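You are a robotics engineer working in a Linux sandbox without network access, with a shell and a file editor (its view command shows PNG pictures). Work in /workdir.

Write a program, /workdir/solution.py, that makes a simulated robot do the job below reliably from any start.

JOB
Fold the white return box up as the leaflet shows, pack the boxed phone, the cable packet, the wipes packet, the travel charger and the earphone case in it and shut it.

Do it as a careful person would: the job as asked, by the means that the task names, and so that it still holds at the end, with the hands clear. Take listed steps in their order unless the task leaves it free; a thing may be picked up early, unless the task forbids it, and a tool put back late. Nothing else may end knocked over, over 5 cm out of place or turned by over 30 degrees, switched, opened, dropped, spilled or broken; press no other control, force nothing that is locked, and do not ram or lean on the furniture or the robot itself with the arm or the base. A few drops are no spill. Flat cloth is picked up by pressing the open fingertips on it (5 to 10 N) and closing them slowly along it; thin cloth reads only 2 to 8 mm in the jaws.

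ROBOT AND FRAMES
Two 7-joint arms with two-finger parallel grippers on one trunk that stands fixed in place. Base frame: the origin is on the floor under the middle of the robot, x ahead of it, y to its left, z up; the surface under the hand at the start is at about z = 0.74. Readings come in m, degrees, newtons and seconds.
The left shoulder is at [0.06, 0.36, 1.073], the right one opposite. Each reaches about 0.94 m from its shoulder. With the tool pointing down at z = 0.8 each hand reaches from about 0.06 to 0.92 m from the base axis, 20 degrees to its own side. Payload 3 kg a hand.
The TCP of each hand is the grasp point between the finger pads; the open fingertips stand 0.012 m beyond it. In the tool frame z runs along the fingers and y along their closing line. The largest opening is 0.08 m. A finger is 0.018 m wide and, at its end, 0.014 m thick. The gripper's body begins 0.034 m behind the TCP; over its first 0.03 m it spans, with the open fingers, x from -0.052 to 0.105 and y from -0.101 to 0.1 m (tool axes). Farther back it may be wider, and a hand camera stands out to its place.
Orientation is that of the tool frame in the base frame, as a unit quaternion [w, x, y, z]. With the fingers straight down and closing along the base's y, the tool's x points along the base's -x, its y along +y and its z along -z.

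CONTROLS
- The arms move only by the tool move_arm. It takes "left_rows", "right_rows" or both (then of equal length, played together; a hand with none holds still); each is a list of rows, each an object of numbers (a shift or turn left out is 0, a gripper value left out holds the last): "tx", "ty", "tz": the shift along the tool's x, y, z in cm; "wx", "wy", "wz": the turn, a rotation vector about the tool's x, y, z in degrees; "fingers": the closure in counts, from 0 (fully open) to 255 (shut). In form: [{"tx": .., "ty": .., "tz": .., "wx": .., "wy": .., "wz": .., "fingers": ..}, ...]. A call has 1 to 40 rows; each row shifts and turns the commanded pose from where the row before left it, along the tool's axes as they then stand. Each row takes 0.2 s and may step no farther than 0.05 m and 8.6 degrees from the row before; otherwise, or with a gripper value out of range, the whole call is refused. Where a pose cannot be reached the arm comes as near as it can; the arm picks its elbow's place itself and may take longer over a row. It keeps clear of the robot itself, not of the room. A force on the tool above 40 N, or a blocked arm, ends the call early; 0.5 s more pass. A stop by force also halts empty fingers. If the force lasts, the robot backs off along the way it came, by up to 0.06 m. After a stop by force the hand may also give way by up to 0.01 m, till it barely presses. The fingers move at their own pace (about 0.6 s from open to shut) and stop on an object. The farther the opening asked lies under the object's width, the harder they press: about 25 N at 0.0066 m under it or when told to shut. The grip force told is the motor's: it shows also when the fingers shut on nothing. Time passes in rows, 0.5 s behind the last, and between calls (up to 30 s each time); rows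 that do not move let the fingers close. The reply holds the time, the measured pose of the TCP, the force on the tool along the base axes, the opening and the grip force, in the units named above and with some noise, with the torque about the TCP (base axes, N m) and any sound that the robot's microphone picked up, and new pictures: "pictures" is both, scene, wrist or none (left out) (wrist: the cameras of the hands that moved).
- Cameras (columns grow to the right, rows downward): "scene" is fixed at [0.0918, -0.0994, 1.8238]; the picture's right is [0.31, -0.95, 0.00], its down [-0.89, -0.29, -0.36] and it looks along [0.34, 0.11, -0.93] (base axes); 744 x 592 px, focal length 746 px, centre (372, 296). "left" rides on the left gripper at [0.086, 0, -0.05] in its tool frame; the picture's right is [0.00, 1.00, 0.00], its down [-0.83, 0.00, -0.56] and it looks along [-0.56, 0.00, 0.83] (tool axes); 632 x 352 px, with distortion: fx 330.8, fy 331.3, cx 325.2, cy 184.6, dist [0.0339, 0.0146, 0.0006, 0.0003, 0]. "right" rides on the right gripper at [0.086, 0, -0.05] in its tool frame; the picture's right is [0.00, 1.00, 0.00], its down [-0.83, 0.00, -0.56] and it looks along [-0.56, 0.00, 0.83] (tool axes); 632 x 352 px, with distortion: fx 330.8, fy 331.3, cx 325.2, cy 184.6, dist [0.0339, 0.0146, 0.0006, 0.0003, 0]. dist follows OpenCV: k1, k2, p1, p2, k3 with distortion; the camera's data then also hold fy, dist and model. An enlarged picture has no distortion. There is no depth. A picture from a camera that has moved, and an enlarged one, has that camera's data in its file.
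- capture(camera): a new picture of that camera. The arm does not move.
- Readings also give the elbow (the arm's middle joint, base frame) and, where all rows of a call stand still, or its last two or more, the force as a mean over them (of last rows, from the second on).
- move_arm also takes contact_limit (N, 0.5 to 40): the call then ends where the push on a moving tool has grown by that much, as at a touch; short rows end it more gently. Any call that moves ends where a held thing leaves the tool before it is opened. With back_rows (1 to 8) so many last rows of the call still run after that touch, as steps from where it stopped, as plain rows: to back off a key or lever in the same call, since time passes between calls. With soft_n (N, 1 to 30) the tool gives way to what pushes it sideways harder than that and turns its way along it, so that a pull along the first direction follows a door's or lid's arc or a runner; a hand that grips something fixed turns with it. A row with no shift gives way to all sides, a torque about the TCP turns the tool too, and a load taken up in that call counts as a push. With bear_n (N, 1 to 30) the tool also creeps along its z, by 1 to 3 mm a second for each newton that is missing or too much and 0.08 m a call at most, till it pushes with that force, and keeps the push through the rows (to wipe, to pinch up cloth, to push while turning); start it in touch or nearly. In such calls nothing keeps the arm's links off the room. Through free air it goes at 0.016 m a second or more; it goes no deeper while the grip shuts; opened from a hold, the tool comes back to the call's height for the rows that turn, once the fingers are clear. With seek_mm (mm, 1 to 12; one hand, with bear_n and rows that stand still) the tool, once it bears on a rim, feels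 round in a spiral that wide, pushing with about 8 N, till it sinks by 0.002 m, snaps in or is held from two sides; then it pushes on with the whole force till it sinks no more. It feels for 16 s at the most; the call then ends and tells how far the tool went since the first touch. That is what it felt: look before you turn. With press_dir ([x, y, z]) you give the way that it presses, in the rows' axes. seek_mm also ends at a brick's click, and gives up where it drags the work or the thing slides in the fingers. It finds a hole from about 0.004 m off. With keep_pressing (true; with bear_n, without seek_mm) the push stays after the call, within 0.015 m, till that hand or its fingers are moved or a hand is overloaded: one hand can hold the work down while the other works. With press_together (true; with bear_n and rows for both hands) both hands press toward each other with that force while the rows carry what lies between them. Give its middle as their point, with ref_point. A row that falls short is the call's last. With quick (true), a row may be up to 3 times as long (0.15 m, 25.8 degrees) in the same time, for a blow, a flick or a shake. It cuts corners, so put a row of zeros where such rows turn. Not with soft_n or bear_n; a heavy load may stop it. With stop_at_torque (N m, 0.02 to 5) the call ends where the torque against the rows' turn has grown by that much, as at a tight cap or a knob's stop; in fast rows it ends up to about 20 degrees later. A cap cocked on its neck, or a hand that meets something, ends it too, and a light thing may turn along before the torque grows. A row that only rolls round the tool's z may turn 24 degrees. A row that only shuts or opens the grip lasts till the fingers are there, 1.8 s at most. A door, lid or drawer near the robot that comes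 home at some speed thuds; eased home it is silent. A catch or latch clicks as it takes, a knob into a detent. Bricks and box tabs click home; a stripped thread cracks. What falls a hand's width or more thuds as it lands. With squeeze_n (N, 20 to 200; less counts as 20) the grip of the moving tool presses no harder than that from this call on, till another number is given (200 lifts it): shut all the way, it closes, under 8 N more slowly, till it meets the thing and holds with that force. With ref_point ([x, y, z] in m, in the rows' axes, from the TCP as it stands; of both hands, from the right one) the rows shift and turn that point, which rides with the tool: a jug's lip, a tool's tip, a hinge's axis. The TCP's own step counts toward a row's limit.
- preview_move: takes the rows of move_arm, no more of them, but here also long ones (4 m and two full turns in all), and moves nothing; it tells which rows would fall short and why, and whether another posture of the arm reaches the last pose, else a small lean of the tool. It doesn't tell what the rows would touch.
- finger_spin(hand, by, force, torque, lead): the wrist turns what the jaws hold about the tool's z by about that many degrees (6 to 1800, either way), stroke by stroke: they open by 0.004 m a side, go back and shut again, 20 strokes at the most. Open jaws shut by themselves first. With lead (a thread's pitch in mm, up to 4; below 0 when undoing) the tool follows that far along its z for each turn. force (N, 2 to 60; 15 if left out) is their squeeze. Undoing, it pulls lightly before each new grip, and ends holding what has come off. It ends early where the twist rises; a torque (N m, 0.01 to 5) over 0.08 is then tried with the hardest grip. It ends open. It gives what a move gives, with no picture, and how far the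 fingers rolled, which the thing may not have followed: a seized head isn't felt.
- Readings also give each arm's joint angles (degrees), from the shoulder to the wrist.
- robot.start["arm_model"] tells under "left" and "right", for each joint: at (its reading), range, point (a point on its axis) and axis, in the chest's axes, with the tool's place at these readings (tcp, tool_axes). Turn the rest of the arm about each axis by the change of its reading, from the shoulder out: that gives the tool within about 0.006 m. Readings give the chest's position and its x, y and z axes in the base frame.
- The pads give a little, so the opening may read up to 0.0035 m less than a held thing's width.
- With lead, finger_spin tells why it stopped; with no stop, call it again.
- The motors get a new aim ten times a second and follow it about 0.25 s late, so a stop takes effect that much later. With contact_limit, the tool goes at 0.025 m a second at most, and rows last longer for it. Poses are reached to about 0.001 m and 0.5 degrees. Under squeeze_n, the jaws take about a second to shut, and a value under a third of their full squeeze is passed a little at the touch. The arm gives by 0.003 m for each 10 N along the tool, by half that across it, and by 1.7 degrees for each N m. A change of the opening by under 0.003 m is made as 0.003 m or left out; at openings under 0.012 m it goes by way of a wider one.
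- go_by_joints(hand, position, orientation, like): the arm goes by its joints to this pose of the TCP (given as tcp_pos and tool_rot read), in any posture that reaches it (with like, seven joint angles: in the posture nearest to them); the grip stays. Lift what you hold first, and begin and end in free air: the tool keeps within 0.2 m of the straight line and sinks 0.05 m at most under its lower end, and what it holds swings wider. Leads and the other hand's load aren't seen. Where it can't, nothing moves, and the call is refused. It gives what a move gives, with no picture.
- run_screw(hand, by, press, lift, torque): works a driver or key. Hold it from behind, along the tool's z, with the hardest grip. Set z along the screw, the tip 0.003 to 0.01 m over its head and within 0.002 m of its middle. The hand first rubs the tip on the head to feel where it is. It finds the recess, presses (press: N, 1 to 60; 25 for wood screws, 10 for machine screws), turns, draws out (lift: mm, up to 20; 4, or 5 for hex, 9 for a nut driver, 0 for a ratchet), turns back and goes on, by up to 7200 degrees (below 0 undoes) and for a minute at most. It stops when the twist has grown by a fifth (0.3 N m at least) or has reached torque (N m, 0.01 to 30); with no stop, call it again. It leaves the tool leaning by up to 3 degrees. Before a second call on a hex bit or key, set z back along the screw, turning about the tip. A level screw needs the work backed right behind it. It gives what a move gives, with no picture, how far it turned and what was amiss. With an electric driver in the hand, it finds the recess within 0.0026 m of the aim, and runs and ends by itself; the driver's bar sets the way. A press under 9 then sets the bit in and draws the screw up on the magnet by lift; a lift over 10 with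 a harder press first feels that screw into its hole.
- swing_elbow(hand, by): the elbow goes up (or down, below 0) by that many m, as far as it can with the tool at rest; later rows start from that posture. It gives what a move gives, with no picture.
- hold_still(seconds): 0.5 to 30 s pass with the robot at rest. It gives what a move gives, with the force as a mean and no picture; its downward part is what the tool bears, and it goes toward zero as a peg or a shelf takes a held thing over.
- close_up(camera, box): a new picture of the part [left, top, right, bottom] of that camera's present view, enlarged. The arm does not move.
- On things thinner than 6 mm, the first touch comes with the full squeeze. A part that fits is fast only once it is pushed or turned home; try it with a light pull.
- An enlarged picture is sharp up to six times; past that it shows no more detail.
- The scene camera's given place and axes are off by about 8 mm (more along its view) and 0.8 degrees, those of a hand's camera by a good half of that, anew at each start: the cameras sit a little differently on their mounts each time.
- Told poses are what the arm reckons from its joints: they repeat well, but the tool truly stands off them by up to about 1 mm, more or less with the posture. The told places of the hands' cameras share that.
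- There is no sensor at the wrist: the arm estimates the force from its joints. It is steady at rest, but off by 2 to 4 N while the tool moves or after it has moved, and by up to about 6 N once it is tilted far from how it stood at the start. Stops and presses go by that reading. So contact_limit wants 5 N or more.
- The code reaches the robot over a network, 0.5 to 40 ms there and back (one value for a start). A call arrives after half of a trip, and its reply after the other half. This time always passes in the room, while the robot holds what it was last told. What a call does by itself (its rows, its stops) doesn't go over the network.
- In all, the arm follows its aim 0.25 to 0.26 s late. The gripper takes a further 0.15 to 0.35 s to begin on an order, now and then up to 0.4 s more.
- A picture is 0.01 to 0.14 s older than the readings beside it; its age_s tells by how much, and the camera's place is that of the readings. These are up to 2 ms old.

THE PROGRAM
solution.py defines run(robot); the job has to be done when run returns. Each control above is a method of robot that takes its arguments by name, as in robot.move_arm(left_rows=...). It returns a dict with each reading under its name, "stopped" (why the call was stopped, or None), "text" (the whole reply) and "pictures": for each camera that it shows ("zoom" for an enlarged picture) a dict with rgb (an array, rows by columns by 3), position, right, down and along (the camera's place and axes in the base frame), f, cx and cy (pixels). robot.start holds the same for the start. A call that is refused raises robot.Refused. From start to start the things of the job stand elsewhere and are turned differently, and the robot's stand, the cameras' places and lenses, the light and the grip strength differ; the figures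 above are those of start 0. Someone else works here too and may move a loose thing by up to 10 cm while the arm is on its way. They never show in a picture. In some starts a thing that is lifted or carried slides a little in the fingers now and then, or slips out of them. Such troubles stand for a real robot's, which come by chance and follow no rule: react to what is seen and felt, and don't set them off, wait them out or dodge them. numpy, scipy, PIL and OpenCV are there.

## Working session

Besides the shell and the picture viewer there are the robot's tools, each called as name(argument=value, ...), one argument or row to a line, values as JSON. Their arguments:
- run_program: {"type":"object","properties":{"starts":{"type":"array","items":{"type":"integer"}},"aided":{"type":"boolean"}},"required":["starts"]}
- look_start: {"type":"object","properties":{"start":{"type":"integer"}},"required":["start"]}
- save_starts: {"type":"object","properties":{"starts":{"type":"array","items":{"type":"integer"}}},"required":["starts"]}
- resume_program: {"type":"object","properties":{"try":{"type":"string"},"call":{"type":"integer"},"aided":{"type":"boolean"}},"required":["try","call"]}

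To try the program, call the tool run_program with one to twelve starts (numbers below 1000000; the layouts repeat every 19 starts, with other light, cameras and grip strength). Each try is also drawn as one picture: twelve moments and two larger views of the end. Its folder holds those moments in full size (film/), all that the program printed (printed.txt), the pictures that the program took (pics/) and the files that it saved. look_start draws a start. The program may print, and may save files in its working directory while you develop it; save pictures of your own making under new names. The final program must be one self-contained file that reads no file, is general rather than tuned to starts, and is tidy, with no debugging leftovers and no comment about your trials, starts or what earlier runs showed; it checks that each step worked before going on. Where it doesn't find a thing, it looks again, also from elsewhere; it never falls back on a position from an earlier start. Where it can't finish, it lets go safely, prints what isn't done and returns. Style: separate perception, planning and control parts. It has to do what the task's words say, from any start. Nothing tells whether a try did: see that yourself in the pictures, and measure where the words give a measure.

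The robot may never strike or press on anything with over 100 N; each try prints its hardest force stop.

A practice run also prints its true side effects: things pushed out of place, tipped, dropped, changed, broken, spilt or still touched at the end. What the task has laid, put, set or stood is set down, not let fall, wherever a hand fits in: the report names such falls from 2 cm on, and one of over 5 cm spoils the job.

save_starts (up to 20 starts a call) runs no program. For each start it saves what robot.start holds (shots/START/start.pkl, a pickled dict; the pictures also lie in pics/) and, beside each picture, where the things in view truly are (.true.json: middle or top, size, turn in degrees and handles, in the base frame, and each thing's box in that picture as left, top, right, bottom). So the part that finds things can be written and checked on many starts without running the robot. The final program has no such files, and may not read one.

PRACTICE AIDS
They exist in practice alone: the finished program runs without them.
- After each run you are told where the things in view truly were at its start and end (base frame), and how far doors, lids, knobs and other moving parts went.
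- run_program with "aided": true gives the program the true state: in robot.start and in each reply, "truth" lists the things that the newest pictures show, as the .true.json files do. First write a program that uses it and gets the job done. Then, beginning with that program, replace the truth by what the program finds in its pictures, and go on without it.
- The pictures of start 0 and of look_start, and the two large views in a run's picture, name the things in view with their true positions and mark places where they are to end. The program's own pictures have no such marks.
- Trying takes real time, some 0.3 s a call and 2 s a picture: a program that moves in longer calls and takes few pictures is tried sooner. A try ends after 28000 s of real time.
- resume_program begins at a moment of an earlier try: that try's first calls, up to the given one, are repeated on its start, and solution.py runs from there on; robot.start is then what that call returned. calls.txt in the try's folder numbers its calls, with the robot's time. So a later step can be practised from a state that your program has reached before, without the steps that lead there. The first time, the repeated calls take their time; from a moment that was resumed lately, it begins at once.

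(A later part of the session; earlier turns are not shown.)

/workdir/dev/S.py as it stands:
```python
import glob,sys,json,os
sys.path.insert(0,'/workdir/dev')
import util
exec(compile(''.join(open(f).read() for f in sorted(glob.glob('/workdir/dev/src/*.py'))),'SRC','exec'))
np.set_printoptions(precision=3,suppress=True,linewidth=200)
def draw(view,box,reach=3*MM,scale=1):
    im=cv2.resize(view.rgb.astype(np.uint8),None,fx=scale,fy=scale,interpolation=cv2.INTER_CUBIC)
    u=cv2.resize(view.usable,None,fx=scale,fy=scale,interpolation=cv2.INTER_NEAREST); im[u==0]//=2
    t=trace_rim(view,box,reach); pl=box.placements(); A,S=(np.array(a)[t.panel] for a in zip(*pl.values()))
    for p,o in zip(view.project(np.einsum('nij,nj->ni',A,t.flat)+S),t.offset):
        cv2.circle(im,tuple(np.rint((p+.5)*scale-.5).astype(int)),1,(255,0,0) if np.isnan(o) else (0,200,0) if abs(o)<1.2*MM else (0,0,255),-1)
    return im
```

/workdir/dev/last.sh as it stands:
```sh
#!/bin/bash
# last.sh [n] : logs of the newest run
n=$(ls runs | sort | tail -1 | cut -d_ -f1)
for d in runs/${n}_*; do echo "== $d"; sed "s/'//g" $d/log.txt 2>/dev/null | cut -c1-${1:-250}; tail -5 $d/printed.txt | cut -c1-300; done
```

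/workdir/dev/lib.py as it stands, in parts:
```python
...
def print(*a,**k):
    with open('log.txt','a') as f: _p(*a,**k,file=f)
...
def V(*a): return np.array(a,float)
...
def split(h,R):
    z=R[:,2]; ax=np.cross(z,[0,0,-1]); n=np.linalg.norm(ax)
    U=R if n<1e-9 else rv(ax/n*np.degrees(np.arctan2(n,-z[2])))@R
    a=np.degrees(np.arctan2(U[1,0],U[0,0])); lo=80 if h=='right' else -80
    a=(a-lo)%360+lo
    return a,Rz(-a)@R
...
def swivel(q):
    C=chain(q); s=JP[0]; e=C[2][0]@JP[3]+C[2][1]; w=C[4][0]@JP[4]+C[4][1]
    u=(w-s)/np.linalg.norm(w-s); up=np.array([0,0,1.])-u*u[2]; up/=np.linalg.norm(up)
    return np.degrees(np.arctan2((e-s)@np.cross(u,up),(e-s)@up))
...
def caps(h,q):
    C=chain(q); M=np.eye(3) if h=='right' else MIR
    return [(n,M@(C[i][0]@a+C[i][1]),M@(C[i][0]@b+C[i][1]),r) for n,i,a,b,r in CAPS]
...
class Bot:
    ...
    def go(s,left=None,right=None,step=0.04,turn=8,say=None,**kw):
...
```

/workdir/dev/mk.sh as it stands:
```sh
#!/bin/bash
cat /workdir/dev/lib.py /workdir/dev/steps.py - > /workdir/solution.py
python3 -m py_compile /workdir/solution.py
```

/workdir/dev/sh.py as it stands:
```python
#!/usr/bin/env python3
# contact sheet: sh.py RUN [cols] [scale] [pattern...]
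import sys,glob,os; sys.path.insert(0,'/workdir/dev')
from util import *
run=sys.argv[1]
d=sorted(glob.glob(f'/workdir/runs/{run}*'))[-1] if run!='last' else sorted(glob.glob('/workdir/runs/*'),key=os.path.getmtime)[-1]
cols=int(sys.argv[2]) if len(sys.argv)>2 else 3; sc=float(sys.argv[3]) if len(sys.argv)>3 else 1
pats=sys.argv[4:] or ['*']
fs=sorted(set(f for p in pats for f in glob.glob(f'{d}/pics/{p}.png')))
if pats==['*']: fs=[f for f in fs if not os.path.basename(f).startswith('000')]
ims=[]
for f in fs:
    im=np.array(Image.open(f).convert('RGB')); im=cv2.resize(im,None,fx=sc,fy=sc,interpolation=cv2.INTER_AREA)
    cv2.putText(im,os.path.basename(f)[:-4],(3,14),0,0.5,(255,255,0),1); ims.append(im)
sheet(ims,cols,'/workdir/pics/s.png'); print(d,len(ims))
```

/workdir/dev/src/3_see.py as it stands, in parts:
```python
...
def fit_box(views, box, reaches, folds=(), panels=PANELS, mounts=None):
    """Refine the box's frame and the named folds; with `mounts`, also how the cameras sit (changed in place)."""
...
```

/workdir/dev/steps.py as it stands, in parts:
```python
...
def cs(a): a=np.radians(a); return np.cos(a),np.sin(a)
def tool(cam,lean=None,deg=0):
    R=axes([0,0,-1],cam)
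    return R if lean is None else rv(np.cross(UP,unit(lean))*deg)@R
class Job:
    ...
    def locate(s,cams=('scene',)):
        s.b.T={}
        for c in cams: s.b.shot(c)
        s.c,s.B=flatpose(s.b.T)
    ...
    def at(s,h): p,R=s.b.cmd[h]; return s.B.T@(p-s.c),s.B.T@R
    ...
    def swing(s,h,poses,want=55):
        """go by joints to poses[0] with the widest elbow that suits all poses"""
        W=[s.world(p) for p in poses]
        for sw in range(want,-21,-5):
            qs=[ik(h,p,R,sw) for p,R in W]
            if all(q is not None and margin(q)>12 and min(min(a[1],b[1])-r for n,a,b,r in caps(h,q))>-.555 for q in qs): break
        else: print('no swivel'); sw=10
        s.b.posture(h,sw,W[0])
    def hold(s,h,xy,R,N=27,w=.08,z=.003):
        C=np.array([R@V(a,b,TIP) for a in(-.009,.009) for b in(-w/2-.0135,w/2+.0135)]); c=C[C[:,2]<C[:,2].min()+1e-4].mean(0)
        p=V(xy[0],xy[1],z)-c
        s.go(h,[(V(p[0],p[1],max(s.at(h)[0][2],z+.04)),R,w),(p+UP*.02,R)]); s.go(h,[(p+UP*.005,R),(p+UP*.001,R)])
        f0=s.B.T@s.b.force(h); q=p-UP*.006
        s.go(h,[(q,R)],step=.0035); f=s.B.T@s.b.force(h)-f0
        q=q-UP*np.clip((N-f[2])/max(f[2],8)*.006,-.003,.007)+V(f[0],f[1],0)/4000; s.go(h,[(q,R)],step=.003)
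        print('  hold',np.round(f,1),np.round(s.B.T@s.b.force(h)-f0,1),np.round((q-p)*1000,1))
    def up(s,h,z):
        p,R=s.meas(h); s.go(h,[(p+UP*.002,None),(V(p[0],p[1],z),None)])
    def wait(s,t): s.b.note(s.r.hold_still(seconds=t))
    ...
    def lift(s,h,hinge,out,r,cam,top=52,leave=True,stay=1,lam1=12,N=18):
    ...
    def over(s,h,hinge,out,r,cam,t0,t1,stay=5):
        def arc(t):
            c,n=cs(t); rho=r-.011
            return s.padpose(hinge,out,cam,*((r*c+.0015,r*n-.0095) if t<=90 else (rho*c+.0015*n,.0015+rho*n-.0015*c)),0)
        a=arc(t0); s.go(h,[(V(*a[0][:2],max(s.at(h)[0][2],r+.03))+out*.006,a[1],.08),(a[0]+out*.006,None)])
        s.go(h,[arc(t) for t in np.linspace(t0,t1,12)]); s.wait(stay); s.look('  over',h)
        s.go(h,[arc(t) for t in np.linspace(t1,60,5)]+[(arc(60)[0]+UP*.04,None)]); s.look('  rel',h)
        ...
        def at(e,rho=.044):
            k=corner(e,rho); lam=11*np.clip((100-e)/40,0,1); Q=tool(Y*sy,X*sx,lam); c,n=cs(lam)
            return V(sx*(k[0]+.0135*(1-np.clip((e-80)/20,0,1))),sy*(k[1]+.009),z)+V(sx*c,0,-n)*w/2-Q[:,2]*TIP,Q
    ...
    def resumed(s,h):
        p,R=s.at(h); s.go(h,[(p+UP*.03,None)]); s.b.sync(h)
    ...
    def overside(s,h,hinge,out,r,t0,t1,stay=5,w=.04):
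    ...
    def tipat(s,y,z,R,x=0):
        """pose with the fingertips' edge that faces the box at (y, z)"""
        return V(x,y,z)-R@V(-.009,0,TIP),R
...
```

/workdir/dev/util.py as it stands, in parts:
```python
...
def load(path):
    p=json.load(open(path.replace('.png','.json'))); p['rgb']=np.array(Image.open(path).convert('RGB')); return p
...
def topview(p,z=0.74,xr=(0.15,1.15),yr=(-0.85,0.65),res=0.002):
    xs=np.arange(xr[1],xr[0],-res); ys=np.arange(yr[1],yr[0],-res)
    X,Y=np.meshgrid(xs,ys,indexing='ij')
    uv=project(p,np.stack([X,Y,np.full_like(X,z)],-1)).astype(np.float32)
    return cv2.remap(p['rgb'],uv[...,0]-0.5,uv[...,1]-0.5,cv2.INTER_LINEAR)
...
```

View /workdir/pics/s.png

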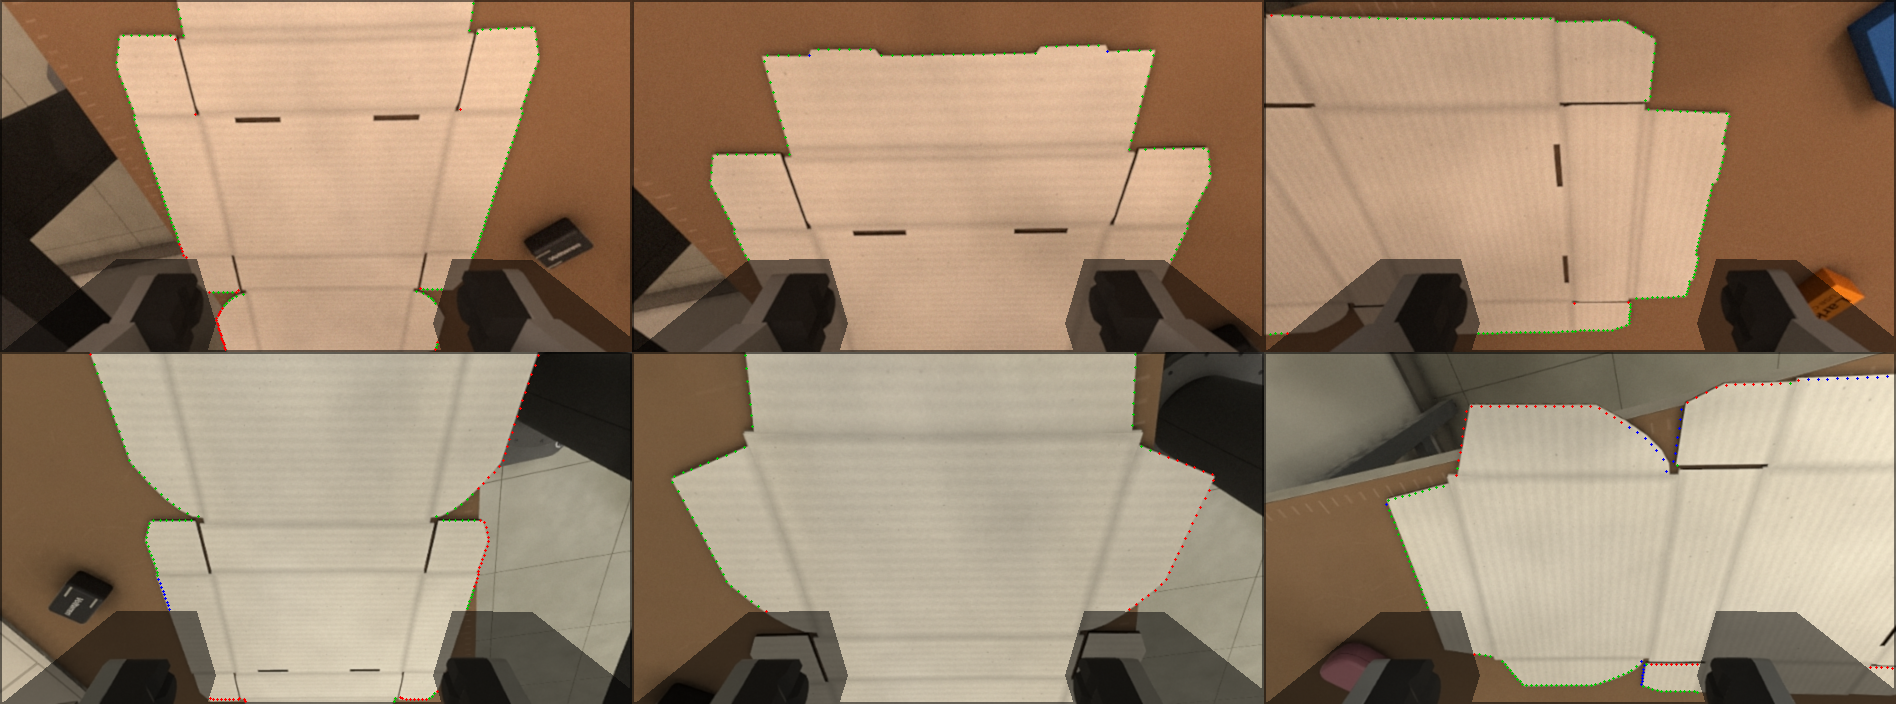

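```bash
cd /workdir/dev; cat >> t_cal.py <<'E'
    o=[]
    for f,v in zip(fs,V):
        b=fit_box([v],box,[4*MM,2*MM]); o.append('%s a%.2f (%.1f %.1f %.1f)'%(os.path.basename(f)[:5],util.load(f)['age_s'],*((np.array(b.frame)-box.frame)*[1000,1000,1])))
    print('   ',*o)
E
python3 t_cal.py | grep '^    '; cut -c1-150 ../runs/049_start67/trace.txt | sed -n 3,17p
```

```text
    003_l a0.02 (0.1 0.1 0.1) 004_r a0.02 (0.2 0.3 -0.1) 007_l a0.04 (-0.0 0.0 -0.0) 008_r a0.02 (-0.0 0.2 -0.1) 010_l a0.03 (-0.1 -0.2 0.1) 013_l a0.03 (0.1 -0.1 -0.0) 015_l a0.03 (-0.7 -0.3 -0.1) 018_l a0.02 (0.0 -0.2 0.0) 020_l a0.02 (0.1 -0.6 0.1) 023_l a0.04 (-0.2 -0.1 -0.1) 027_r a0.04 (0.2 0.5 0.0) 029_r a0.03 (0.4 -0.2 -0.1) 031_r a0.05 (0.2 1.0 -0.0) 034_r a0.04 (0.7 0.3 -0.2) 036_r a0.03 (0.4 0.2 -0.0) 039_r a0.04 (0.3 0.4 -0.1)
    003_l a0.04 (-0.2 -0.9 0.0) 004_r a0.04 (-0.6 -0.5 0.0) 007_l a0.02 (0.1 0.2 -0.0) 008_r a0.05 (0.7 -0.1 0.0) 010_l a0.02 (0.5 -0.1 0.1) 013_l a0.05 (-0.1 0.0 0.0) 015_l a0.02 (1.7 -0.4 -0.0) 018_l a0.03 (0.1 0.6 0.0) 020_l a0.03 (-0.0 1.4 0.2) 023_l a0.04 (0.0 0.1 0.0) 027_r a0.04 (-0.5 0.2 0.0) 029_r a0.04 (-0.0 0.1 0.0) 031_r a0.05 (-0.6 -0.1 0.1) 034_r a0.02 (-0.2 0.5 0.0) 036_r a0.03 (0.1 0.1 -0.0) 039_r a0.05 (-0.5 0.3 0.1)
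    003_l a0.03 (-0.8 0.0 -0.0) 004_r a0.03 (-0.1 -0.4 0.0) 007_l a0.03 (0.4 0.1 -0.1) 008_r a0.03 (0.2 -0.2 0.1) 010_r a0.06 (0.2 0.1 0.0) 013_r a0.04 (-0.4 0.1 0.0) 015_r a0.03 (-0.0 -0.5 0.1) 018_r a0.04 (0.0 -0.1 0.0) 020_r a0.03 (0.6 -0.4 0.0) 023_r a0.03 (-0.1 -0.4 0.1) 027_l a0.05 (-0.0 0.3 -0.1) 029_l a0.05 (-1.7 0.5 -0.2) 031_l a0.02 (0.4 0.3 -0.1) 034_l a0.05 (-0.1 -0.3 -0.1) 036_l a0.05 (-0.4 1.8 0.0) 039_l a0.05 (-0.9 0.4 -0.1)
    003_l a0.03 (-0.7 0.2 0.0) 004_r a0.04 (0.1 0.2 -0.0) 007_l a0.04 (0.4 -0.2 -0.0) 008_r a0.05 (-0.2 0.2 -0.0) 010_l a0.05 (0.0 0.1 -0.0) 013_l a0.03 (0.0 -0.1 0.0) 015_l a0.03 (-0.2 -0.1 -0.0) 018_l a0.02 (0.0 -0.5 0.1) 020_l a0.05 (0.4 -0.4 0.1) 023_l a0.03 (-0.1 0.0 -0.0) 027_r a0.04 (1.0 0.3 -0.1) 029_r a0.05 (0.4 0.3 -0.1) 031_r a0.03 (-0.6 1.4 -0.1) 034_r a0.03 (0.6 0.2 -0.1) 036_r a0.02 (1.2 1.9 0.1) 039_r a0.04 (0.3 0.3 -0.1)
9 6.9 l* p 577 98 939 e 0.1 -1.5 -0.8 F -1 1 -1 w80 sw1 m54 | r  p 449 -330 1150 e -0.9 0.1 -0.2 F -1 -0 -1 w80 sw1 m37 | gap 252 l6/body 
11 8.1 l* p 588 147 860 e -0.3 -0.9 -0.4 F 0 0 -1 w80 sw1 m51 | r  p 449 -330 1150 e -0.8 0.0 -0.2 F -1 0 -1 w80 sw1 m37 | gap 316 l6/body 
13 11.2 l* p 480 122 899 e 0.1 -0.7 -1.1 F 1 0 -1 w80 sw-1 m33 | r  p 449 -330 1150 e -0.7 0.0 -0.3 F -0 -0 -1 w80 sw1 m37 | gap 297 l6/body 
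15 14.2 l* p 577 98 938 e 0.4 -1.0 -1.8 F -0 0 0 w80 sw-0 m54 | r  p 449 -330 1150 e -0.7 -0.1 -0.3 F -0 0 -0 w80 sw1 m37 | gap 251 l6/body 
17 17.1 l* p 577 99 938 e -0.1 -0.6 -1.5 F 2 0 -0 w80 sw3 m45 | r  p 449 -330 1150 e -0.6 0.0 -0.3 F 0 0 -1 w80 sw1 m37 | gap 257 l6/body 
19 20.1 l* p 577 99 938 e 0.4 -0.3 -1.9 F 1 0 0 w80 sw-0 m54 | r  p 449 -330 1150 e -0.7 0.1 -0.3 F -0 -0 0 w80 sw1 m37 | gap 252 l6/body 
21 23.4 l* p 450 329 1098 e 0.0 -0.7 -1.8 F 0 -1 0 w80 sw5 m31 | r  p 449 -330 1150 e -0.6 0.2 -0.4 F -0 -0 -0 w80 sw1 m37 | gap 439 l6/l6 
22 25.9 l  p 450 329 1098 e -0.5 -0.7 -1.6 F -0 -1 -0 w80 sw5 m31 | r* p 508 -193 940 e -0.2 -0.2 0.0 F -1 0 0 w80 sw0 m34 | gap 327 body/l6 
24 27.1 l  p 450 330 1098 e -0.5 -0.5 -1.7 F 0 -1 0 w80 sw5 m31 | r* p 495 -242 860 e -0.9 -0.4 0.1 F -1 -0 -1 w80 sw-0 m27 | gap 377 body/l6 
26 30.1 l  p 450 329 1098 e -0.3 -0.7 -1.7 F -0 -1 -0 w80 sw5 m31 | r* p 410 -170 900 e -0.2 -0.2 -0.5 F -1 -0 -1 w80 sw-0 m18 | gap 332 body2/body 
28 33.0 l  p 450 330 1098 e -0.1 -0.5 -1.9 F 0 -0 -0 w80 sw5 m31 | r* p 508 -193 939 e 0.1 0.1 -1.4 F -1 -1 -1 w80 sw0 m34 | gap 327 body/l6 
30 36.0 l  p 450 329 1098 e -0.3 -0.6 -1.8 F -1 0 0 w80 sw5 m31 | r* p 508 -193 939 e -0.2 -0.3 -1.0 F -1 -0 -2 w80 sw0 m33 | gap 328 body/l6 
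32 39.0 l  p 450 329 1098 e -0.3 -0.6 -1.8 F -1 0 0 w80 sw5 m31 | r* p 508 -193 939 e -0.0 -0.4 -1.2 F -0 1 -1 w80 sw0 m34 | gap 328 body/l6 
34 41.5 l  p 450 329 1098 e -0.1 -0.7 -1.9 F 0 -0 0 w80 sw5 m31 | r* p 449 -330 1098 e -0.8 -0.3 -1.6 F 0 0 -1 w80 sw3 m31 | gap 437 body/body 
37 44.7 l* p 554 1 819 e -0.4 -0.6 -1.3 F 0 2 -0 w80 sw3 m60 | r  p 449 -330 1099 e -0.7 0.1 -1.1 F -2 0 -1 w80 sw3 m31 | gap 208 l6/body2 
```

```bash
cd /workdir; for r in 031 033 037 038 039 045 048; do echo "== $r"; sed -n '/^def run/,$p' runs/${r}_*/solution.py; done; sed "s/'//g" runs/037*/log.txt | cut -c1-200; sed "s/'//g" runs/048*/log.txt | cut -c1-170
```

```text
== 031
def run(robot):
    s=Job(robot); F,L=s.F,s.L
    try:
        for k in (s.far,-s.far):
            print('OVER',k); s.over(F,V(k*.1015,.02,0),k*X,.053,-Y,30,149)
        for k in (-s.far,s.far):
            print('EAR',k); s.ear(F,k,-1)
        s.look('end'); s.resumed(L)
        s.front()
    except RuntimeError: s.look('failed')
== 033
def run(robot):
    s=Job(robot); F,L=s.F,s.L; near=-s.far*X
    def look(say):
        s.b.T={}; s.b.shot('scene'); s.look(say,F); print('   w',s.b.last[F+'_gripper_width'],s.b.last[F+'_finger_force'])
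    try:
        look('start')
        s.b.note(robot.hold_still(seconds=3)); look('wait')
        s.go(F,[(V(0,-.076,.033),tool(near),0)]+[(None,None)]*8,squeeze_n=60); look('60'); print(s.b.last['text'][-300:])
        s.b.note(robot.hold_still(seconds=3)); look('wait')
        s.go(F,[(V(0,-.078,.030),tool(near),0)]+[(None,None)]*8,squeeze_n=80); look('80'); print(s.b.last['text'][-300:])
        s.go(F,[(None,None,.04)]); look('open')
        s.up(F,.12); look('up')
    except RuntimeError: s.look('failed')
== 037
def run(robot):
    s=Job(robot); F,L=s.F,s.L; near=-s.far*X
    def look(say):
        s.b.T={}; s.look(say,F,'scene'); print('   w',s.b.last[F+'_gripper_width'],s.b.last[F+'_finger_force'])
    try:
        s.b.cmd[F]=s.world((V(0,-.0783,.0284),tool(near)))
        s.go(F,[(None,None,.015)]+[(None,None)]*3)
        s.go(F,[(V(0,-.079,.022),None,.0075)]+[(None,None)]*6); look('7.5')
        for z in (.016,.013,.011,.009):
            s.go(F,[(V(0,-.079,z),None)],step=.002); s.wait(1); look('z %.3f'%z); print(s.b.last['text'][:150].replace('\n','|'))
            if s.b.force(F)[2]>31: break
        s.go(F,[(None,None,.04)]+[(None,None)]*2); look('open')
        s.go(F,[(V(0,-.0783,.03),None)]); look('30')
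        s.up(F,.12); look('up'); s.b.shot(F)
    except RuntimeError: s.look('failed')
== 038
def run(robot):
    s=Job(robot); F,L=s.F,s.L; near=-s.far*X
    try:
        if robot.start['t']==0:
            s.swing(F,[(V(0,-.079,.1),tool(near))],40); s.swing(L,[(V(0,.165,.1),tool(Y))],26)
        else: s.resumed(L)
        s.go(L,[(V(0,.165,.1),tool(Y))]); s.locate()
        s.hold(F,(0,-.078),tool(-Y),30,z=.057); s.look('seat',F,'scene')
        s.backears(); s.lidparts()
    except RuntimeError: s.look('failed')
== 039
def run(robot):
    s=Job(robot); F,L=s.F,s.L; near=-s.far*X
    try:
        s.resumed(F); s.lidparts()
    except RuntimeError: s.look('failed')
== 045
def run(robot):
    s=Job(robot); F,L=s.F,s.L; near=-s.far*X
    try:
        if robot.start['t']==0:
            s.swing(F,[(V(0,.14,.1),tool(-Y,-Y,25))],55); s.swing(L,[(V(0,.33,.1),tool(near))],10)
        s.go(L,[(V(0,.32,.1),None),(V(0,.34,.1),tool(Y))])
        s.overside(L,V(0,.288,0),Y,.045,25,108)
        s.resumed(F); s.go(F,[(V(0,.10,.13),None),(V(0,.0,.13),None)]); s.locate()
        s.raiselid(); s.standlid(); s.shut()
    except RuntimeError: s.look('failed')
== 048
def run(robot):
    s=Job(robot); F,L=s.F,s.L; near=-s.far*X
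    try:
        if robot.start['t']==0:
            s.swing(F,[(V(0,-.1,.1),tool(-Y,-Y,25))],55); s.swing(L,[(V(0,.33,.1),tool(Y))],20)
        s.resumed(F); s.c=V(.503,-.012,.74); s.B=Rz(177)
        s.hold(F,(0,-.080),tool(-Y,-Y,35),25,z=.056)
        s.crease(); s.shut()
    except RuntimeError: s.look('failed')
7.5 t 165.8 p [  0.6 -77.9  25. ] F [0.9 4.5 7.2]   {front: 90.5, inner: 120.4, wall top: 58.4, r be: -4.4, r side: 87.9, l side: 87.9} [[0.502, -0.013, 0.742], 177.0, 0]
   w 0.0096 6.8
z 0.016 t 168.4 p [  0.4 -77.9  24.6] F [ 3.2  0.8 21.8]   {front: 90.4, inner: 118.8, wall top: 60.4, r be: -4.4, r side: 88.0, l side: 88.0} [[0.502, -0.013, 0.742], 177.0, 0]
   w 0.0093 6.8
t: 168.4|left_tcp_pos: [0.5052, 0.0646, 0.7646]|left_tool_rot: [0.002, 0.027, 1.0, 0.003]|left_ft_force: [-3.2, -0.6, 21.8]|left_mean force: [-3.22, -
z 0.013 t 170.8 p [  0.2 -78.1  24.2] F [ 4.9 -0.7 28.8]   {front: 90.1, inner: 113.4, wall top: 66.0, r be: -4.4, r side: 88.2, l side: 88.1} [[0.502, -0.013, 0.742], 177.0, 0]
   w 0.0096 7.5
t: 170.8|left_tcp_pos: [0.5054, 0.0647, 0.7642]|left_tool_rot: [0.004, 0.027, 1.0, 0.003]|left_ft_force: [-4.9, 0.9, 28.8]|left_mean force: [-5.14, 1.
z 0.011 t 173.1 p [ -0.  -78.1  23.6] F [ 4.8 -0.2 27.5]   {front: 89.8, inner: 106.2, wall top: 73.3, r be: -4.4, r side: 88.5, l side: 88.5} [[0.502, -0.013, 0.742], 177.0, 0]
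   w 0.0099 8.6
t: 173.1|left_tcp_pos: [0.5056, 0.0647, 0.7636]|left_tool_rot: [0.004, 0.027, 1.0, 0.004]|left_ft_force: [-4.8, 0.4, 27.5]|left_mean force: [-5.9, 1.5
[11] t=174.4 heard: click, click
z 0.009 t 175.9 p [ -0.2 -78.5  22.5] F [ 3.  -3.2 34. ]   {front: 89.6, inner: 99.0, wall top: 81.4, back: -1.4, lid: 1.1, r be: -4.4, r side: 88.8, l side: 88.8} [[0.502, -0.013, 0.742], 177.0, 0]
   w 0.0093 13.1
t: 175.9|left_tcp_pos: [0.5058, 0.0651, 0.7625]|left_tool_rot: [0.005, 0.024, 1.0, 0.005]|left_ft_force: [-2.8, 3.3, 34.0]|left_mean force: [-2.9, 3.3
open t 178.3 p [  0.3 -78.5  22.9] F [-0.1  2.  -1.8]   {front: 89.5, inner: 98.4, wall top: 80.7, r be: -4.4, r side: 88.8, l side: 88.8} [[0.502, -0.013, 0.742], 177.0, 0]
   w 0.0394 0.1
30 t 179.1 p [ -0.  -78.9  30.6] F [-1.7  1.1 -2. ]   {front: 89.5, inner: 98.4, wall top: 80.7, r be: -4.4, r side: 88.8, l side: 88.8} [[0.502, -0.013, 0.742], 177.0, 0]
   w 0.0394 0.0
up t 180.4 p [ -0.5 -78.8 120.1] F [-0.7  1.7 -2.9]   {wall top: 80.7, inner: 98.4, front: 89.5, r be: -4.4, r side: 88.8, l side: 88.8} [[0.502, -0.013, 0.742], 177.0, 0]
   w 0.0394 0.0
  hold [ 2.  -2.2 14.3] [ 1.9 -1.4 23.7] [  0.5  -0.5 -10.5]
  top t 346.6 p [ -0.5  90.3 198.8] F [-0.6 -0.4  1.1]   {wall top: 87.4, inner: 91.8, front: 90.2, flap: 61.2, r side: 89.1, l side: 89.1, lid: 8.5, r be: 90.3, l be: 89
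  45 t 352.0 p [ -0.5   1.  159.1] F [-0.3 -0.9  1.7]   {lid: 43.7, back: 90.5}
  rel t 354.6 p [ -0.2 224.8 138.2] F [-2.2 -0.8  2. ]   {flap: 72.7, lid: 20.5, back: 33.8, Z: 741.0}
  45 t 361.8 p [-0.4 69.3 86.9] F [-1.4 -0.5  2.7]   {flap: 61.1, lid: 43.9, back: 90.5}
  56 t 364.6 p [-0.8 62.7 78.3] F [-0.   0.6  0.7]   {lid: 50.8, r wing: 87.0, Y: -4.0}
  56 t 367.4 p [-0.7 62.5 78.5] F [-0.3  2.3  2.2]   {flap: 110.2, lid: 55.3, back: 87.5}
  66 t 368.8 p [-1.1 56.4 75.5] F [-0.1  1.7  2.2]   {flap: 116.7, lid: 63.7, back: 89.3}
  75 t 369.9 p [-1.  51.8 72.2] F [-0.3  2.2  3.3]   {lid: 71.7, back: 90.5}
  79 t 371.0 p [-0.8 50.1 70.3] F [0.4 0.4 3.1]   {flap: 96.7, lid: 77.3}
  85 t 371.9 p [-0.8 47.2 66.3] F [ 0.4 -0.9  3.8]   {flap: 94.5, lid: 84.3}
  90 t 372.7 p [-0.9 45.6 63. ] F [-0.9 -0.   3.3]   {flap: 90.6, lid: 89.6}
  93 t 373.4 p [-0.9 45.2 62.5] F [1.2 0.9 5.9]   {flap: 88.2, lid: 92.0}
  up t 381.1 p [ -1.1  47.5 149.8] F [ 0.2 -2.8  0.3]   {}
end   {}
```

```bash
cd /workdir; bash dev/mk.sh <<'E'
def run(robot):
    s=Job(robot); F,L=s.F,s.L; near=-s.far*X
    def look(say,h=None): s.b.T={}; s.look(say,h,'scene')
    try:
        s.resumed(F)
        s.swing(L,[(V(0,.29,.14),tool(near)),(V(0,.29,.03),tool(near)),(V(0,.34,.03),tool(Y,Y,25))])
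        s.up(F,.12); s.locate()
        s.go(F,[(V(0,.0,.14),tool(-Y,-Y,25),.08)]); s.swing(F,[(V(0,.10,.14),tool(-Y,-Y,25)),(V(0,.14,.02),tool(-Y,-Y,25))])
        s.hold(F,(0,.139),tool(-Y,-Y,25))
        s.lift(L,V(0,.288,0),Y,.045,near,top=46); s.go(L,[(V(0,.32,.1),None),(V(0,.36,.1),tool(Y,Y,25))])
        s.up(F,.05); s.go(F,[(V(0,.05,.13),None),(V(0,-.1,.13),tool(-Y,-Y,20))])
        s.hold(F,(0,-.080),tool(-Y,-Y,20),25,z=.056)
        r=.247; H=.0815
        def arc(t):
            c,n=cs(t); lam=25-13*np.clip((t-30)/40,0,1); R=tool(Y,Y,lam); u=.013+.012*min(t/30,1); rr=r-.004*min(t/30,1)
            return s.tipat(H+rr*c-u*cs(lam)[1],rr*n-u*cs(lam)[0],R)
        R=tool(Y,Y,25)
        s.go(L,[s.tipat(.34,.05,R),s.tipat(.335,.005,R)]); s.go(L,[arc(4)],step=.006); look('under',L)
        s.go(L,[arc(t) for t in (5,7,10,14,20)]); look('20',L)
        s.go(L,[arc(t) for t in np.linspace(25,85,10)]); look('top',L)
        s.go(L,[arc(t) for t in (70,55,40,30)]); look('rel',L)
        def on(t,rho=.185):
            c,n=cs(t); return V(0,H+rho*c-.009*n-.0015*n,.0015+rho*n+.0015*c+TIP),tool(Y)
        a=on(62); s.go(L,[(s.at(L)[0]+V(0,.0,.13),tool(Y)),(V(0,a[0][1],.26),None),a])
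        s.go(L,[on(t) for t in np.linspace(62,1,12)]); s.wait(3); look('down',L)
        s.go(L,[on(t) for t in (10,20,30,40)]); look('rel',L)
        s.go(L,[on(35,.075)]); s.go(L,[on(t,.065) for t in (30,20,10,0,-2)]); s.wait(5); look('down2',L)
        s.go(L,[on(t,.065) for t in (10,20,30,45)]); s.up(L,.15); look('rel2',L)
        s.go(L,[(V(0,.3,.17),None)])
        s.up(F,.12); s.go(F,[(V(0,.10,.14),tool(-Y,-Y,25))]); look('free',F)
        s.hold(F,(0,.139),tool(-Y,-Y,25)); look('held',F)
        for k in (-s.far,s.far):
            print('WING',k); s.go(L,[(V(k*.11,.24,.09),tool(Y))])
            s.lift(L,V(k*.097,.206,0),k*X,.0455,Y); s.go(L,[(s.at(L)[0]+Y*.03,None)])
            s.over(L,V(k*.097,.235,0),k*X,.0455,Y,25,152)
        s.go(L,[(V(0,.34,.1),tool(Y))]); s.overside(L,V(0,.288,0),Y,.045,20,108)
        s.up(L,.16); s.up(F,.07); s.go(F,[(V(0,.05,.15),None)]); s.wait(5); look('end')
    except RuntimeError: look('failed')
E
tail -3 runs/038*/calls.txt; sed -n 168,171p runs/038*/calls.txt
```

```text
183 235.2 s move_arm
184 236.8 s move_arm
185 236.8 s capture
168 216.4 s capture
169 217.6 s move_arm
170 219.3 s move_arm
171 219.3 s capture
```

resume_program(
  try="038_start8",
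  call=170,
  aided=true,
)

```text
start 8: the program ran to its end; ended at 275 s after 45 calls; force stops 1, the hardest at 40 N; side effects: rb box lid is still touched; picture: runs/050_start8/film.png
truly, at the start (base frame, m): white return box middle [0.502, -0.014, 0.741], turned 177.0 degrees; boxed phone middle [0.452, 0.429, 0.748], turned -30.0 degrees; white return box inside top [0.502, -0.015, 0.743], turned 177.0 degrees; cable packet middle [0.37, 0.25, 0.75], turned -161.0 degrees; wipes packet middle [0.507, -0.411, 0.749], turned -101.0 degrees; travel charger middle [0.595, -0.471, 0.751], turned -32.0 degrees; earphone case middle [0.358, -0.402, 0.751], turned -89.0 degrees; white return box lid flap middle [0.484, -0.323, 0.741], turned to 0.0 degrees (shut 90.0, open 0.0); white return box lid middle [0.49, -0.225, 0.741], turned to 0.0 degrees (shut 90.0, open 0.0); white return box left lid wing middle [0.607, -0.235, 0.741], turned to 0.0 degrees (shut 90.0, open 0.0); white return box right front ear middle [0.381, 0.101, 0.741], turned to -0.0 degrees (shut 90.0, open 0.0); white return box right side middle [0.374, -0.006, 0.741], turned to 0.0 degrees (shut 90.0, open 0.0); white return box front wall middle [0.509, 0.094, 0.741], turned to -0.0 degrees (shut 90.0, open 0.0); white return box wall top middle [0.51, 0.124, 0.741], turned to -0.0 degrees (shut 90.0, open 0.0); white return box inner wall middle [0.512, 0.153, 0.741], turned to -0.0 degrees (shut 90.0, open 0.0); white return box right lid wing middle [0.372, -0.221, 0.741], turned to 0.0 degrees (shut 90.0, open 0.0)
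truly, at the end (base frame, m): white return box middle [0.502, -0.013, 0.742], turned 177.0 degrees; boxed phone middle [0.452, 0.429, 0.748], turned -30.0 degrees; white return box inside top [0.502, -0.015, 0.743], turned 177.0 degrees; cable packet middle [0.37, 0.25, 0.75], turned -161.0 degrees; wipes packet middle [0.507, -0.411, 0.749], turned -101.0 degrees; travel charger middle [0.595, -0.471, 0.751], turned -32.0 degrees; earphone case middle [0.358, -0.402, 0.751], turned -89.0 degrees; white return box wall top middle [0.506, 0.065, 0.795], turned to 87.1 degrees (shut 90.0, open 0.0); white return box back wall middle [0.497, -0.121, 0.742], turned to -0.1 degrees (shut 90.0, open 0.0); white return box inner wall middle [0.506, 0.061, 0.769], turned to 92.1 degrees (shut 90.0, open 0.0); white return box front wall middle [0.507, 0.068, 0.768], turned to 89.5 degrees (shut 90.0, open 0.0); white return box lid middle [0.491, -0.224, 0.741], turned to 0.1 degrees (shut 90.0, open 0.0); white return box left back ear middle [0.571, -0.095, 0.768], turned to 89.7 degrees (shut 90.0, open 0.0); white return box left side middle [0.604, -0.019, 0.768], turned to 89.1 degrees (shut 90.0, open 0.0); white return box right side middle [0.401, -0.008, 0.768], turned to 89.1 degrees (shut 90.0, open 0.0); white return box left lid wing middle [0.609, -0.234, 0.742], turned to 0.3 degrees (shut 90.0, open 0.0)
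truly, parts that move: white return box lid flap turns from 90 (shut) to 0 (open) degrees: 0 at the start, 0 to 38.3 on the way, 16.7 at the end; white return box lid turns from 90 (shut) to 0 (open) degrees: 0 at the start, 0 to 0.1 on the way, 0.1 at the end; white return box left lid wing turns from 90 (shut) to 0 (open) degrees: 0 at the start, 0 to 0.3 on the way, 0.3 at the end; white return box right front ear turns from 90 (shut) to 0 (open) degrees: -0 at the start, -0 to -0 on the way, -0 at the end; white return box right side turns from 90 (shut) to 0 (open) degrees: 0 at the start, 0 to 89.1 on the way, 89.1 at the end; white return box front wall turns from 90 (shut) to 0 (open) degrees: -0 at the start, -0 to 90.5 on the way, 89.5 at the end; white return box wall top turns from 90 (shut) to 0 (open) degrees: -0 at the start, -0 to 87.6 on the way, 87.1 at the end; white return box inner wall turns from 90 (shut) to 0 (open) degrees: -0 at the start, -0 to 92.1 on the way, 92.1 at the end
```

```bash
cd /workdir; bash dev/last.sh 200; tail -8 runs/050*/trace.txt | cut -c1-230; python3 dev/sh.py last 3 0.6 '*scene' >/dev/null; ls runs/050*/pics/*.png | xargs -n1 basename | tr '\n' ' '
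```

```text
== runs/050_start8
  hold [ 4.1 -4.4 12.9] [ 3.  -4.9 24.5] [  1.   -1.1 -12.6]
  z0 0.5 edge -0.9 z 0.3 f0 -0.4 f 3.9 pre 1.6
  z0 0.5 edge -1.2 z 0.3 f0 -0.4 f 10.1 pre 4.3
  z0 0.5 edge -1.4 z 0.4 f0 -0.4 f 17.9 pre 7.1
  top t 240.2 p [  0.2 284.8  47.5] F [-0.5 12.7  7.5]   {wall top: 87.6, inner: 91.6, front: 89.5, flap: 38.3, r side: 89.1, l side: 89.2, r be: 90.4, l be: 89.8, X: 502.0, Y: -13.0, Z: 742.0, yaw: 1
  rel t 241.9 p [  0.  300.2  65.7] F [ 0.1 -1.1 -0.2]   {flap: 16.7}
[21] t=244.3 the right forearm leant on something, up to 43 N stopped in row 10 (right hand): the arm was blocked (forearm on something outside); the commanded pose is now the measured one
[22] t=245.2 the right forearm leant on something, up to 20 N
[23] t=248.1 the right forearm leant on something, up to 30 N
[24] t=249.7 the right forearm leant on something, up to 14 N
[25] t=250.7 the right forearm leant on something, up to 9 N
[26] t=251.6 the right forearm leant on something, up to 9 N
[27] t=252.7 the right forearm leant on something, up to 9 N
  hold [-0.8 -0.6 -0.1] [1.6 0.3 6.8] [ -0.2  -0.2 -13. ]
[28] t=254.3 the right forearm leant on something, up to 56 N hardest press of base, trunk or arm so far: 53 N stopped in row 2 (right hand): the arm was blocked (forearm on something outside); the co
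[29] t=256.5 the right forearm leant on something, up to 60 N hardest press of base, trunk or arm so far: 57 N stopped in row 4 (right hand): the arm was blocked; the commanded pose is now the measure
under t 256.5 p [ -1.  339.7  90.6] F [ 0.5 -0.8 -0.3]   {}
[31] t=258.3 the right forearm leant on something, up to 45 N hardest press of base, trunk or arm so far: 57 N stopped in row 2 (right hand): the arm was blocked (forearm on something outside); the co
20 t 258.3 p [ -1.1 339.8  83.6] F [-1.3 -1.1 -0.1]   {}
[33] t=259.2 the right forearm leant on something, up to 39 N hardest press of base, trunk or arm so far: 57 N stopped in row 2 (right hand): the arm was blocked (forearm on something outside); the co
top t 259.2 p [ -0.8 334.6  84.3] F [-0.9 -1.1  0.6]   {}
[35] t=262.2 the right forearm leant on something, up to 87 N hardest press of base, trunk or arm so far: 57 N stopped in row 9 (right hand): the arm was blocked (forearm on something outside); the co
rel t 262.2 p [ -0.  193.7 202.2] F [ 0.4 -0.1  1.2]   {}
[37] t=264.9 hardest press of base, trunk or arm so far: 57 N
[38] t=267.9 hardest press of base, trunk or arm so far: 57 N
down t 271.4 p [ -0.2 266.5  18.5] F [-0.3 -2.1  1.6]   {}
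[40] t=272.7 hardest press of base, trunk or arm so far: 57 N
rel t 272.7 p [  0.1 216.  134.5] F [-1.8 -2.2  1.1]   {}
[42] t=273.8 hardest press of base, trunk or arm so far: 57 N
[43] t=275.4 hardest press of base, trunk or arm so far: 57 N stopped in row 5 (right hand): the force on the tool passed its limit at 40 N (the readings are from after the stop); the commanded pose i
failed   {}
31 258.3 l  p 507 60 811 e 0.8 -1.8 13.6 F 2 -2 -1 w79 sw51 m41 | r* p 486 -353 824 e -0.1 -24.2 11.6 F 1 1 -0 w80 sw16 m19 | gap 330 blk/body  the right forearm leant on something, up to 45 N hardest press of base, trunk or arm s
33 259.2 l  p 507 61 811 e 1.0 -1.4 13.4 F 1 -3 -0 w79 sw51 m41 | r* p 486 -348 824 e -10.5 -225.5 -143.6 F 1 1 1 w80 sw18 m19 | gap 333 blk/body  the right forearm leant on something, up to 39 N hardest press of base, trunk or ar
35 262.2 l  p 507 60 811 e 0.9 -1.7 13.7 F 2 -1 -3 w79 sw51 m41 | r* p 492 -207 942 e 5.1 101.0 95.9 F -0 0 1 w80 sw26 m27 | gap 235 blk/blk  the right forearm leant on something, up to 87 N hardest press of base, trunk or arm so 
37 264.9 l  p 507 61 811 e 0.9 -1.4 13.6 F 1 -4 -1 w79 sw51 m41 | r* p 495 -173 918 e 0.4 -0.3 -0.2 F 1 1 -0 w80 sw-8 m32 | gap 176 blk/blk  hardest press of base, trunk or arm so far: 57 N
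38 267.9 l  p 507 60 812 e 0.7 -1.8 13.8 F 2 -3 -1 w79 sw51 m41 | r* p 489 -280 759 e 0.2 -0.5 0.1 F 1 1 2 w80 sw-18 m18 | gap 177 blk/l6  hardest press of base, trunk or arm so far: 57 N
40 272.7 l  p 507 60 811 e 0.7 -1.7 13.7 F 1 -2 -2 w79 sw51 m41 | r* p 491 -230 874 e -0.1 0.4 0.5 F 2 2 1 w80 sw-12 m28 | gap 215 blk/blk  hardest press of base, trunk or arm so far: 57 N
42 273.8 l  p 507 60 812 e 0.6 -1.8 13.8 F -0 -2 -3 w79 sw51 m41 | r* p 495 -151 797 e 0.0 -0.9 -1.0 F 0 -0 1 w80 sw-20 m26 | gap 114 l7/l6  hardest press of base, trunk or arm so far: 57 N
43 275.4 l  p 507 60 812 e 0.7 -1.8 13.8 F 0 -3 -2 w79 sw51 m41 | r* p 495 -160 755 e 0.2 0.5 2.2 F 1 1 3 w79 sw-19 m18 | gap 96 blk/l6  hardest press of base, trunk or arm so far: 57 N stopped in row 5 (right hand): the force on 
209_scene.png 213_scene.png 227_right.png 229_right.png 240_scene.png 242_scene.png 244_scene.png 246_scene.png 250_scene.png 252_scene.png 255_scene.png 
```

```bash
cd /workdir; python3 - <<'E'
import json,sys
src=open('dev/lib.py').read(); exec(src); print=_p
for l in open('runs/050_start8/joints.txt').read().split('\n')[:-1]:
    h,q0,q1,rows=json.loads(l)
    if h=='right':
        m=min((min(a[1],b[1])-r,n,round(min(a,b,key=lambda v:v[1])[2],2)) for n,a,b,r in caps(h,q1)); 
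        if m[0]<-.56: print('%.3f'%m[0],m[1:],round(swivel(q1)))
sys.path.insert(0,'dev')
import util,glob
for s in (8,27,46,65):
    p=util.load(f'shots/{s}/pics/000_scene.png'); im=util.topview(p,xr=(.3,.9),yr=(-.75,-.45),res=.002).astype(float)
    w=np.log((im[...,0]+4)/(im[...,2]+4)); 
    e=[-.45-.002*np.flatnonzero(r>np.percentile(w,90)-.2).max() for r in w if (r>np.percentile(w,90)-.2).any()]; print(s,np.percentile(e,[5,20]))
E
```

```text
-0.572 ('elbow', np.float64(1.31)) 16
-0.570 ('elbow', np.float64(1.3)) 15
-0.566 ('elbow', np.float64(1.3)) 16
-0.565 ('elbow', np.float64(1.3)) 15
-0.565 ('elbow', np.float64(1.3)) 15
-0.593 ('elbow', np.float64(1.3)) 21
-0.596 ('elbow', np.float64(1.34)) 18
-0.586 ('elbow', np.float64(1.34)) 16
-0.587 ('elbow', np.float64(1.34)) 16
-0.587 ('elbow', np.float64(1.33)) 16
-0.596 ('elbow', np.float64(1.33)) 18
-0.590 ('elbow', np.float64(1.34)) 26
8 [-0.748 -0.748]
27 [-0.58  -0.574]
46 [-0.588 -0.576]
65 [-0.703 -0.57 ]
```

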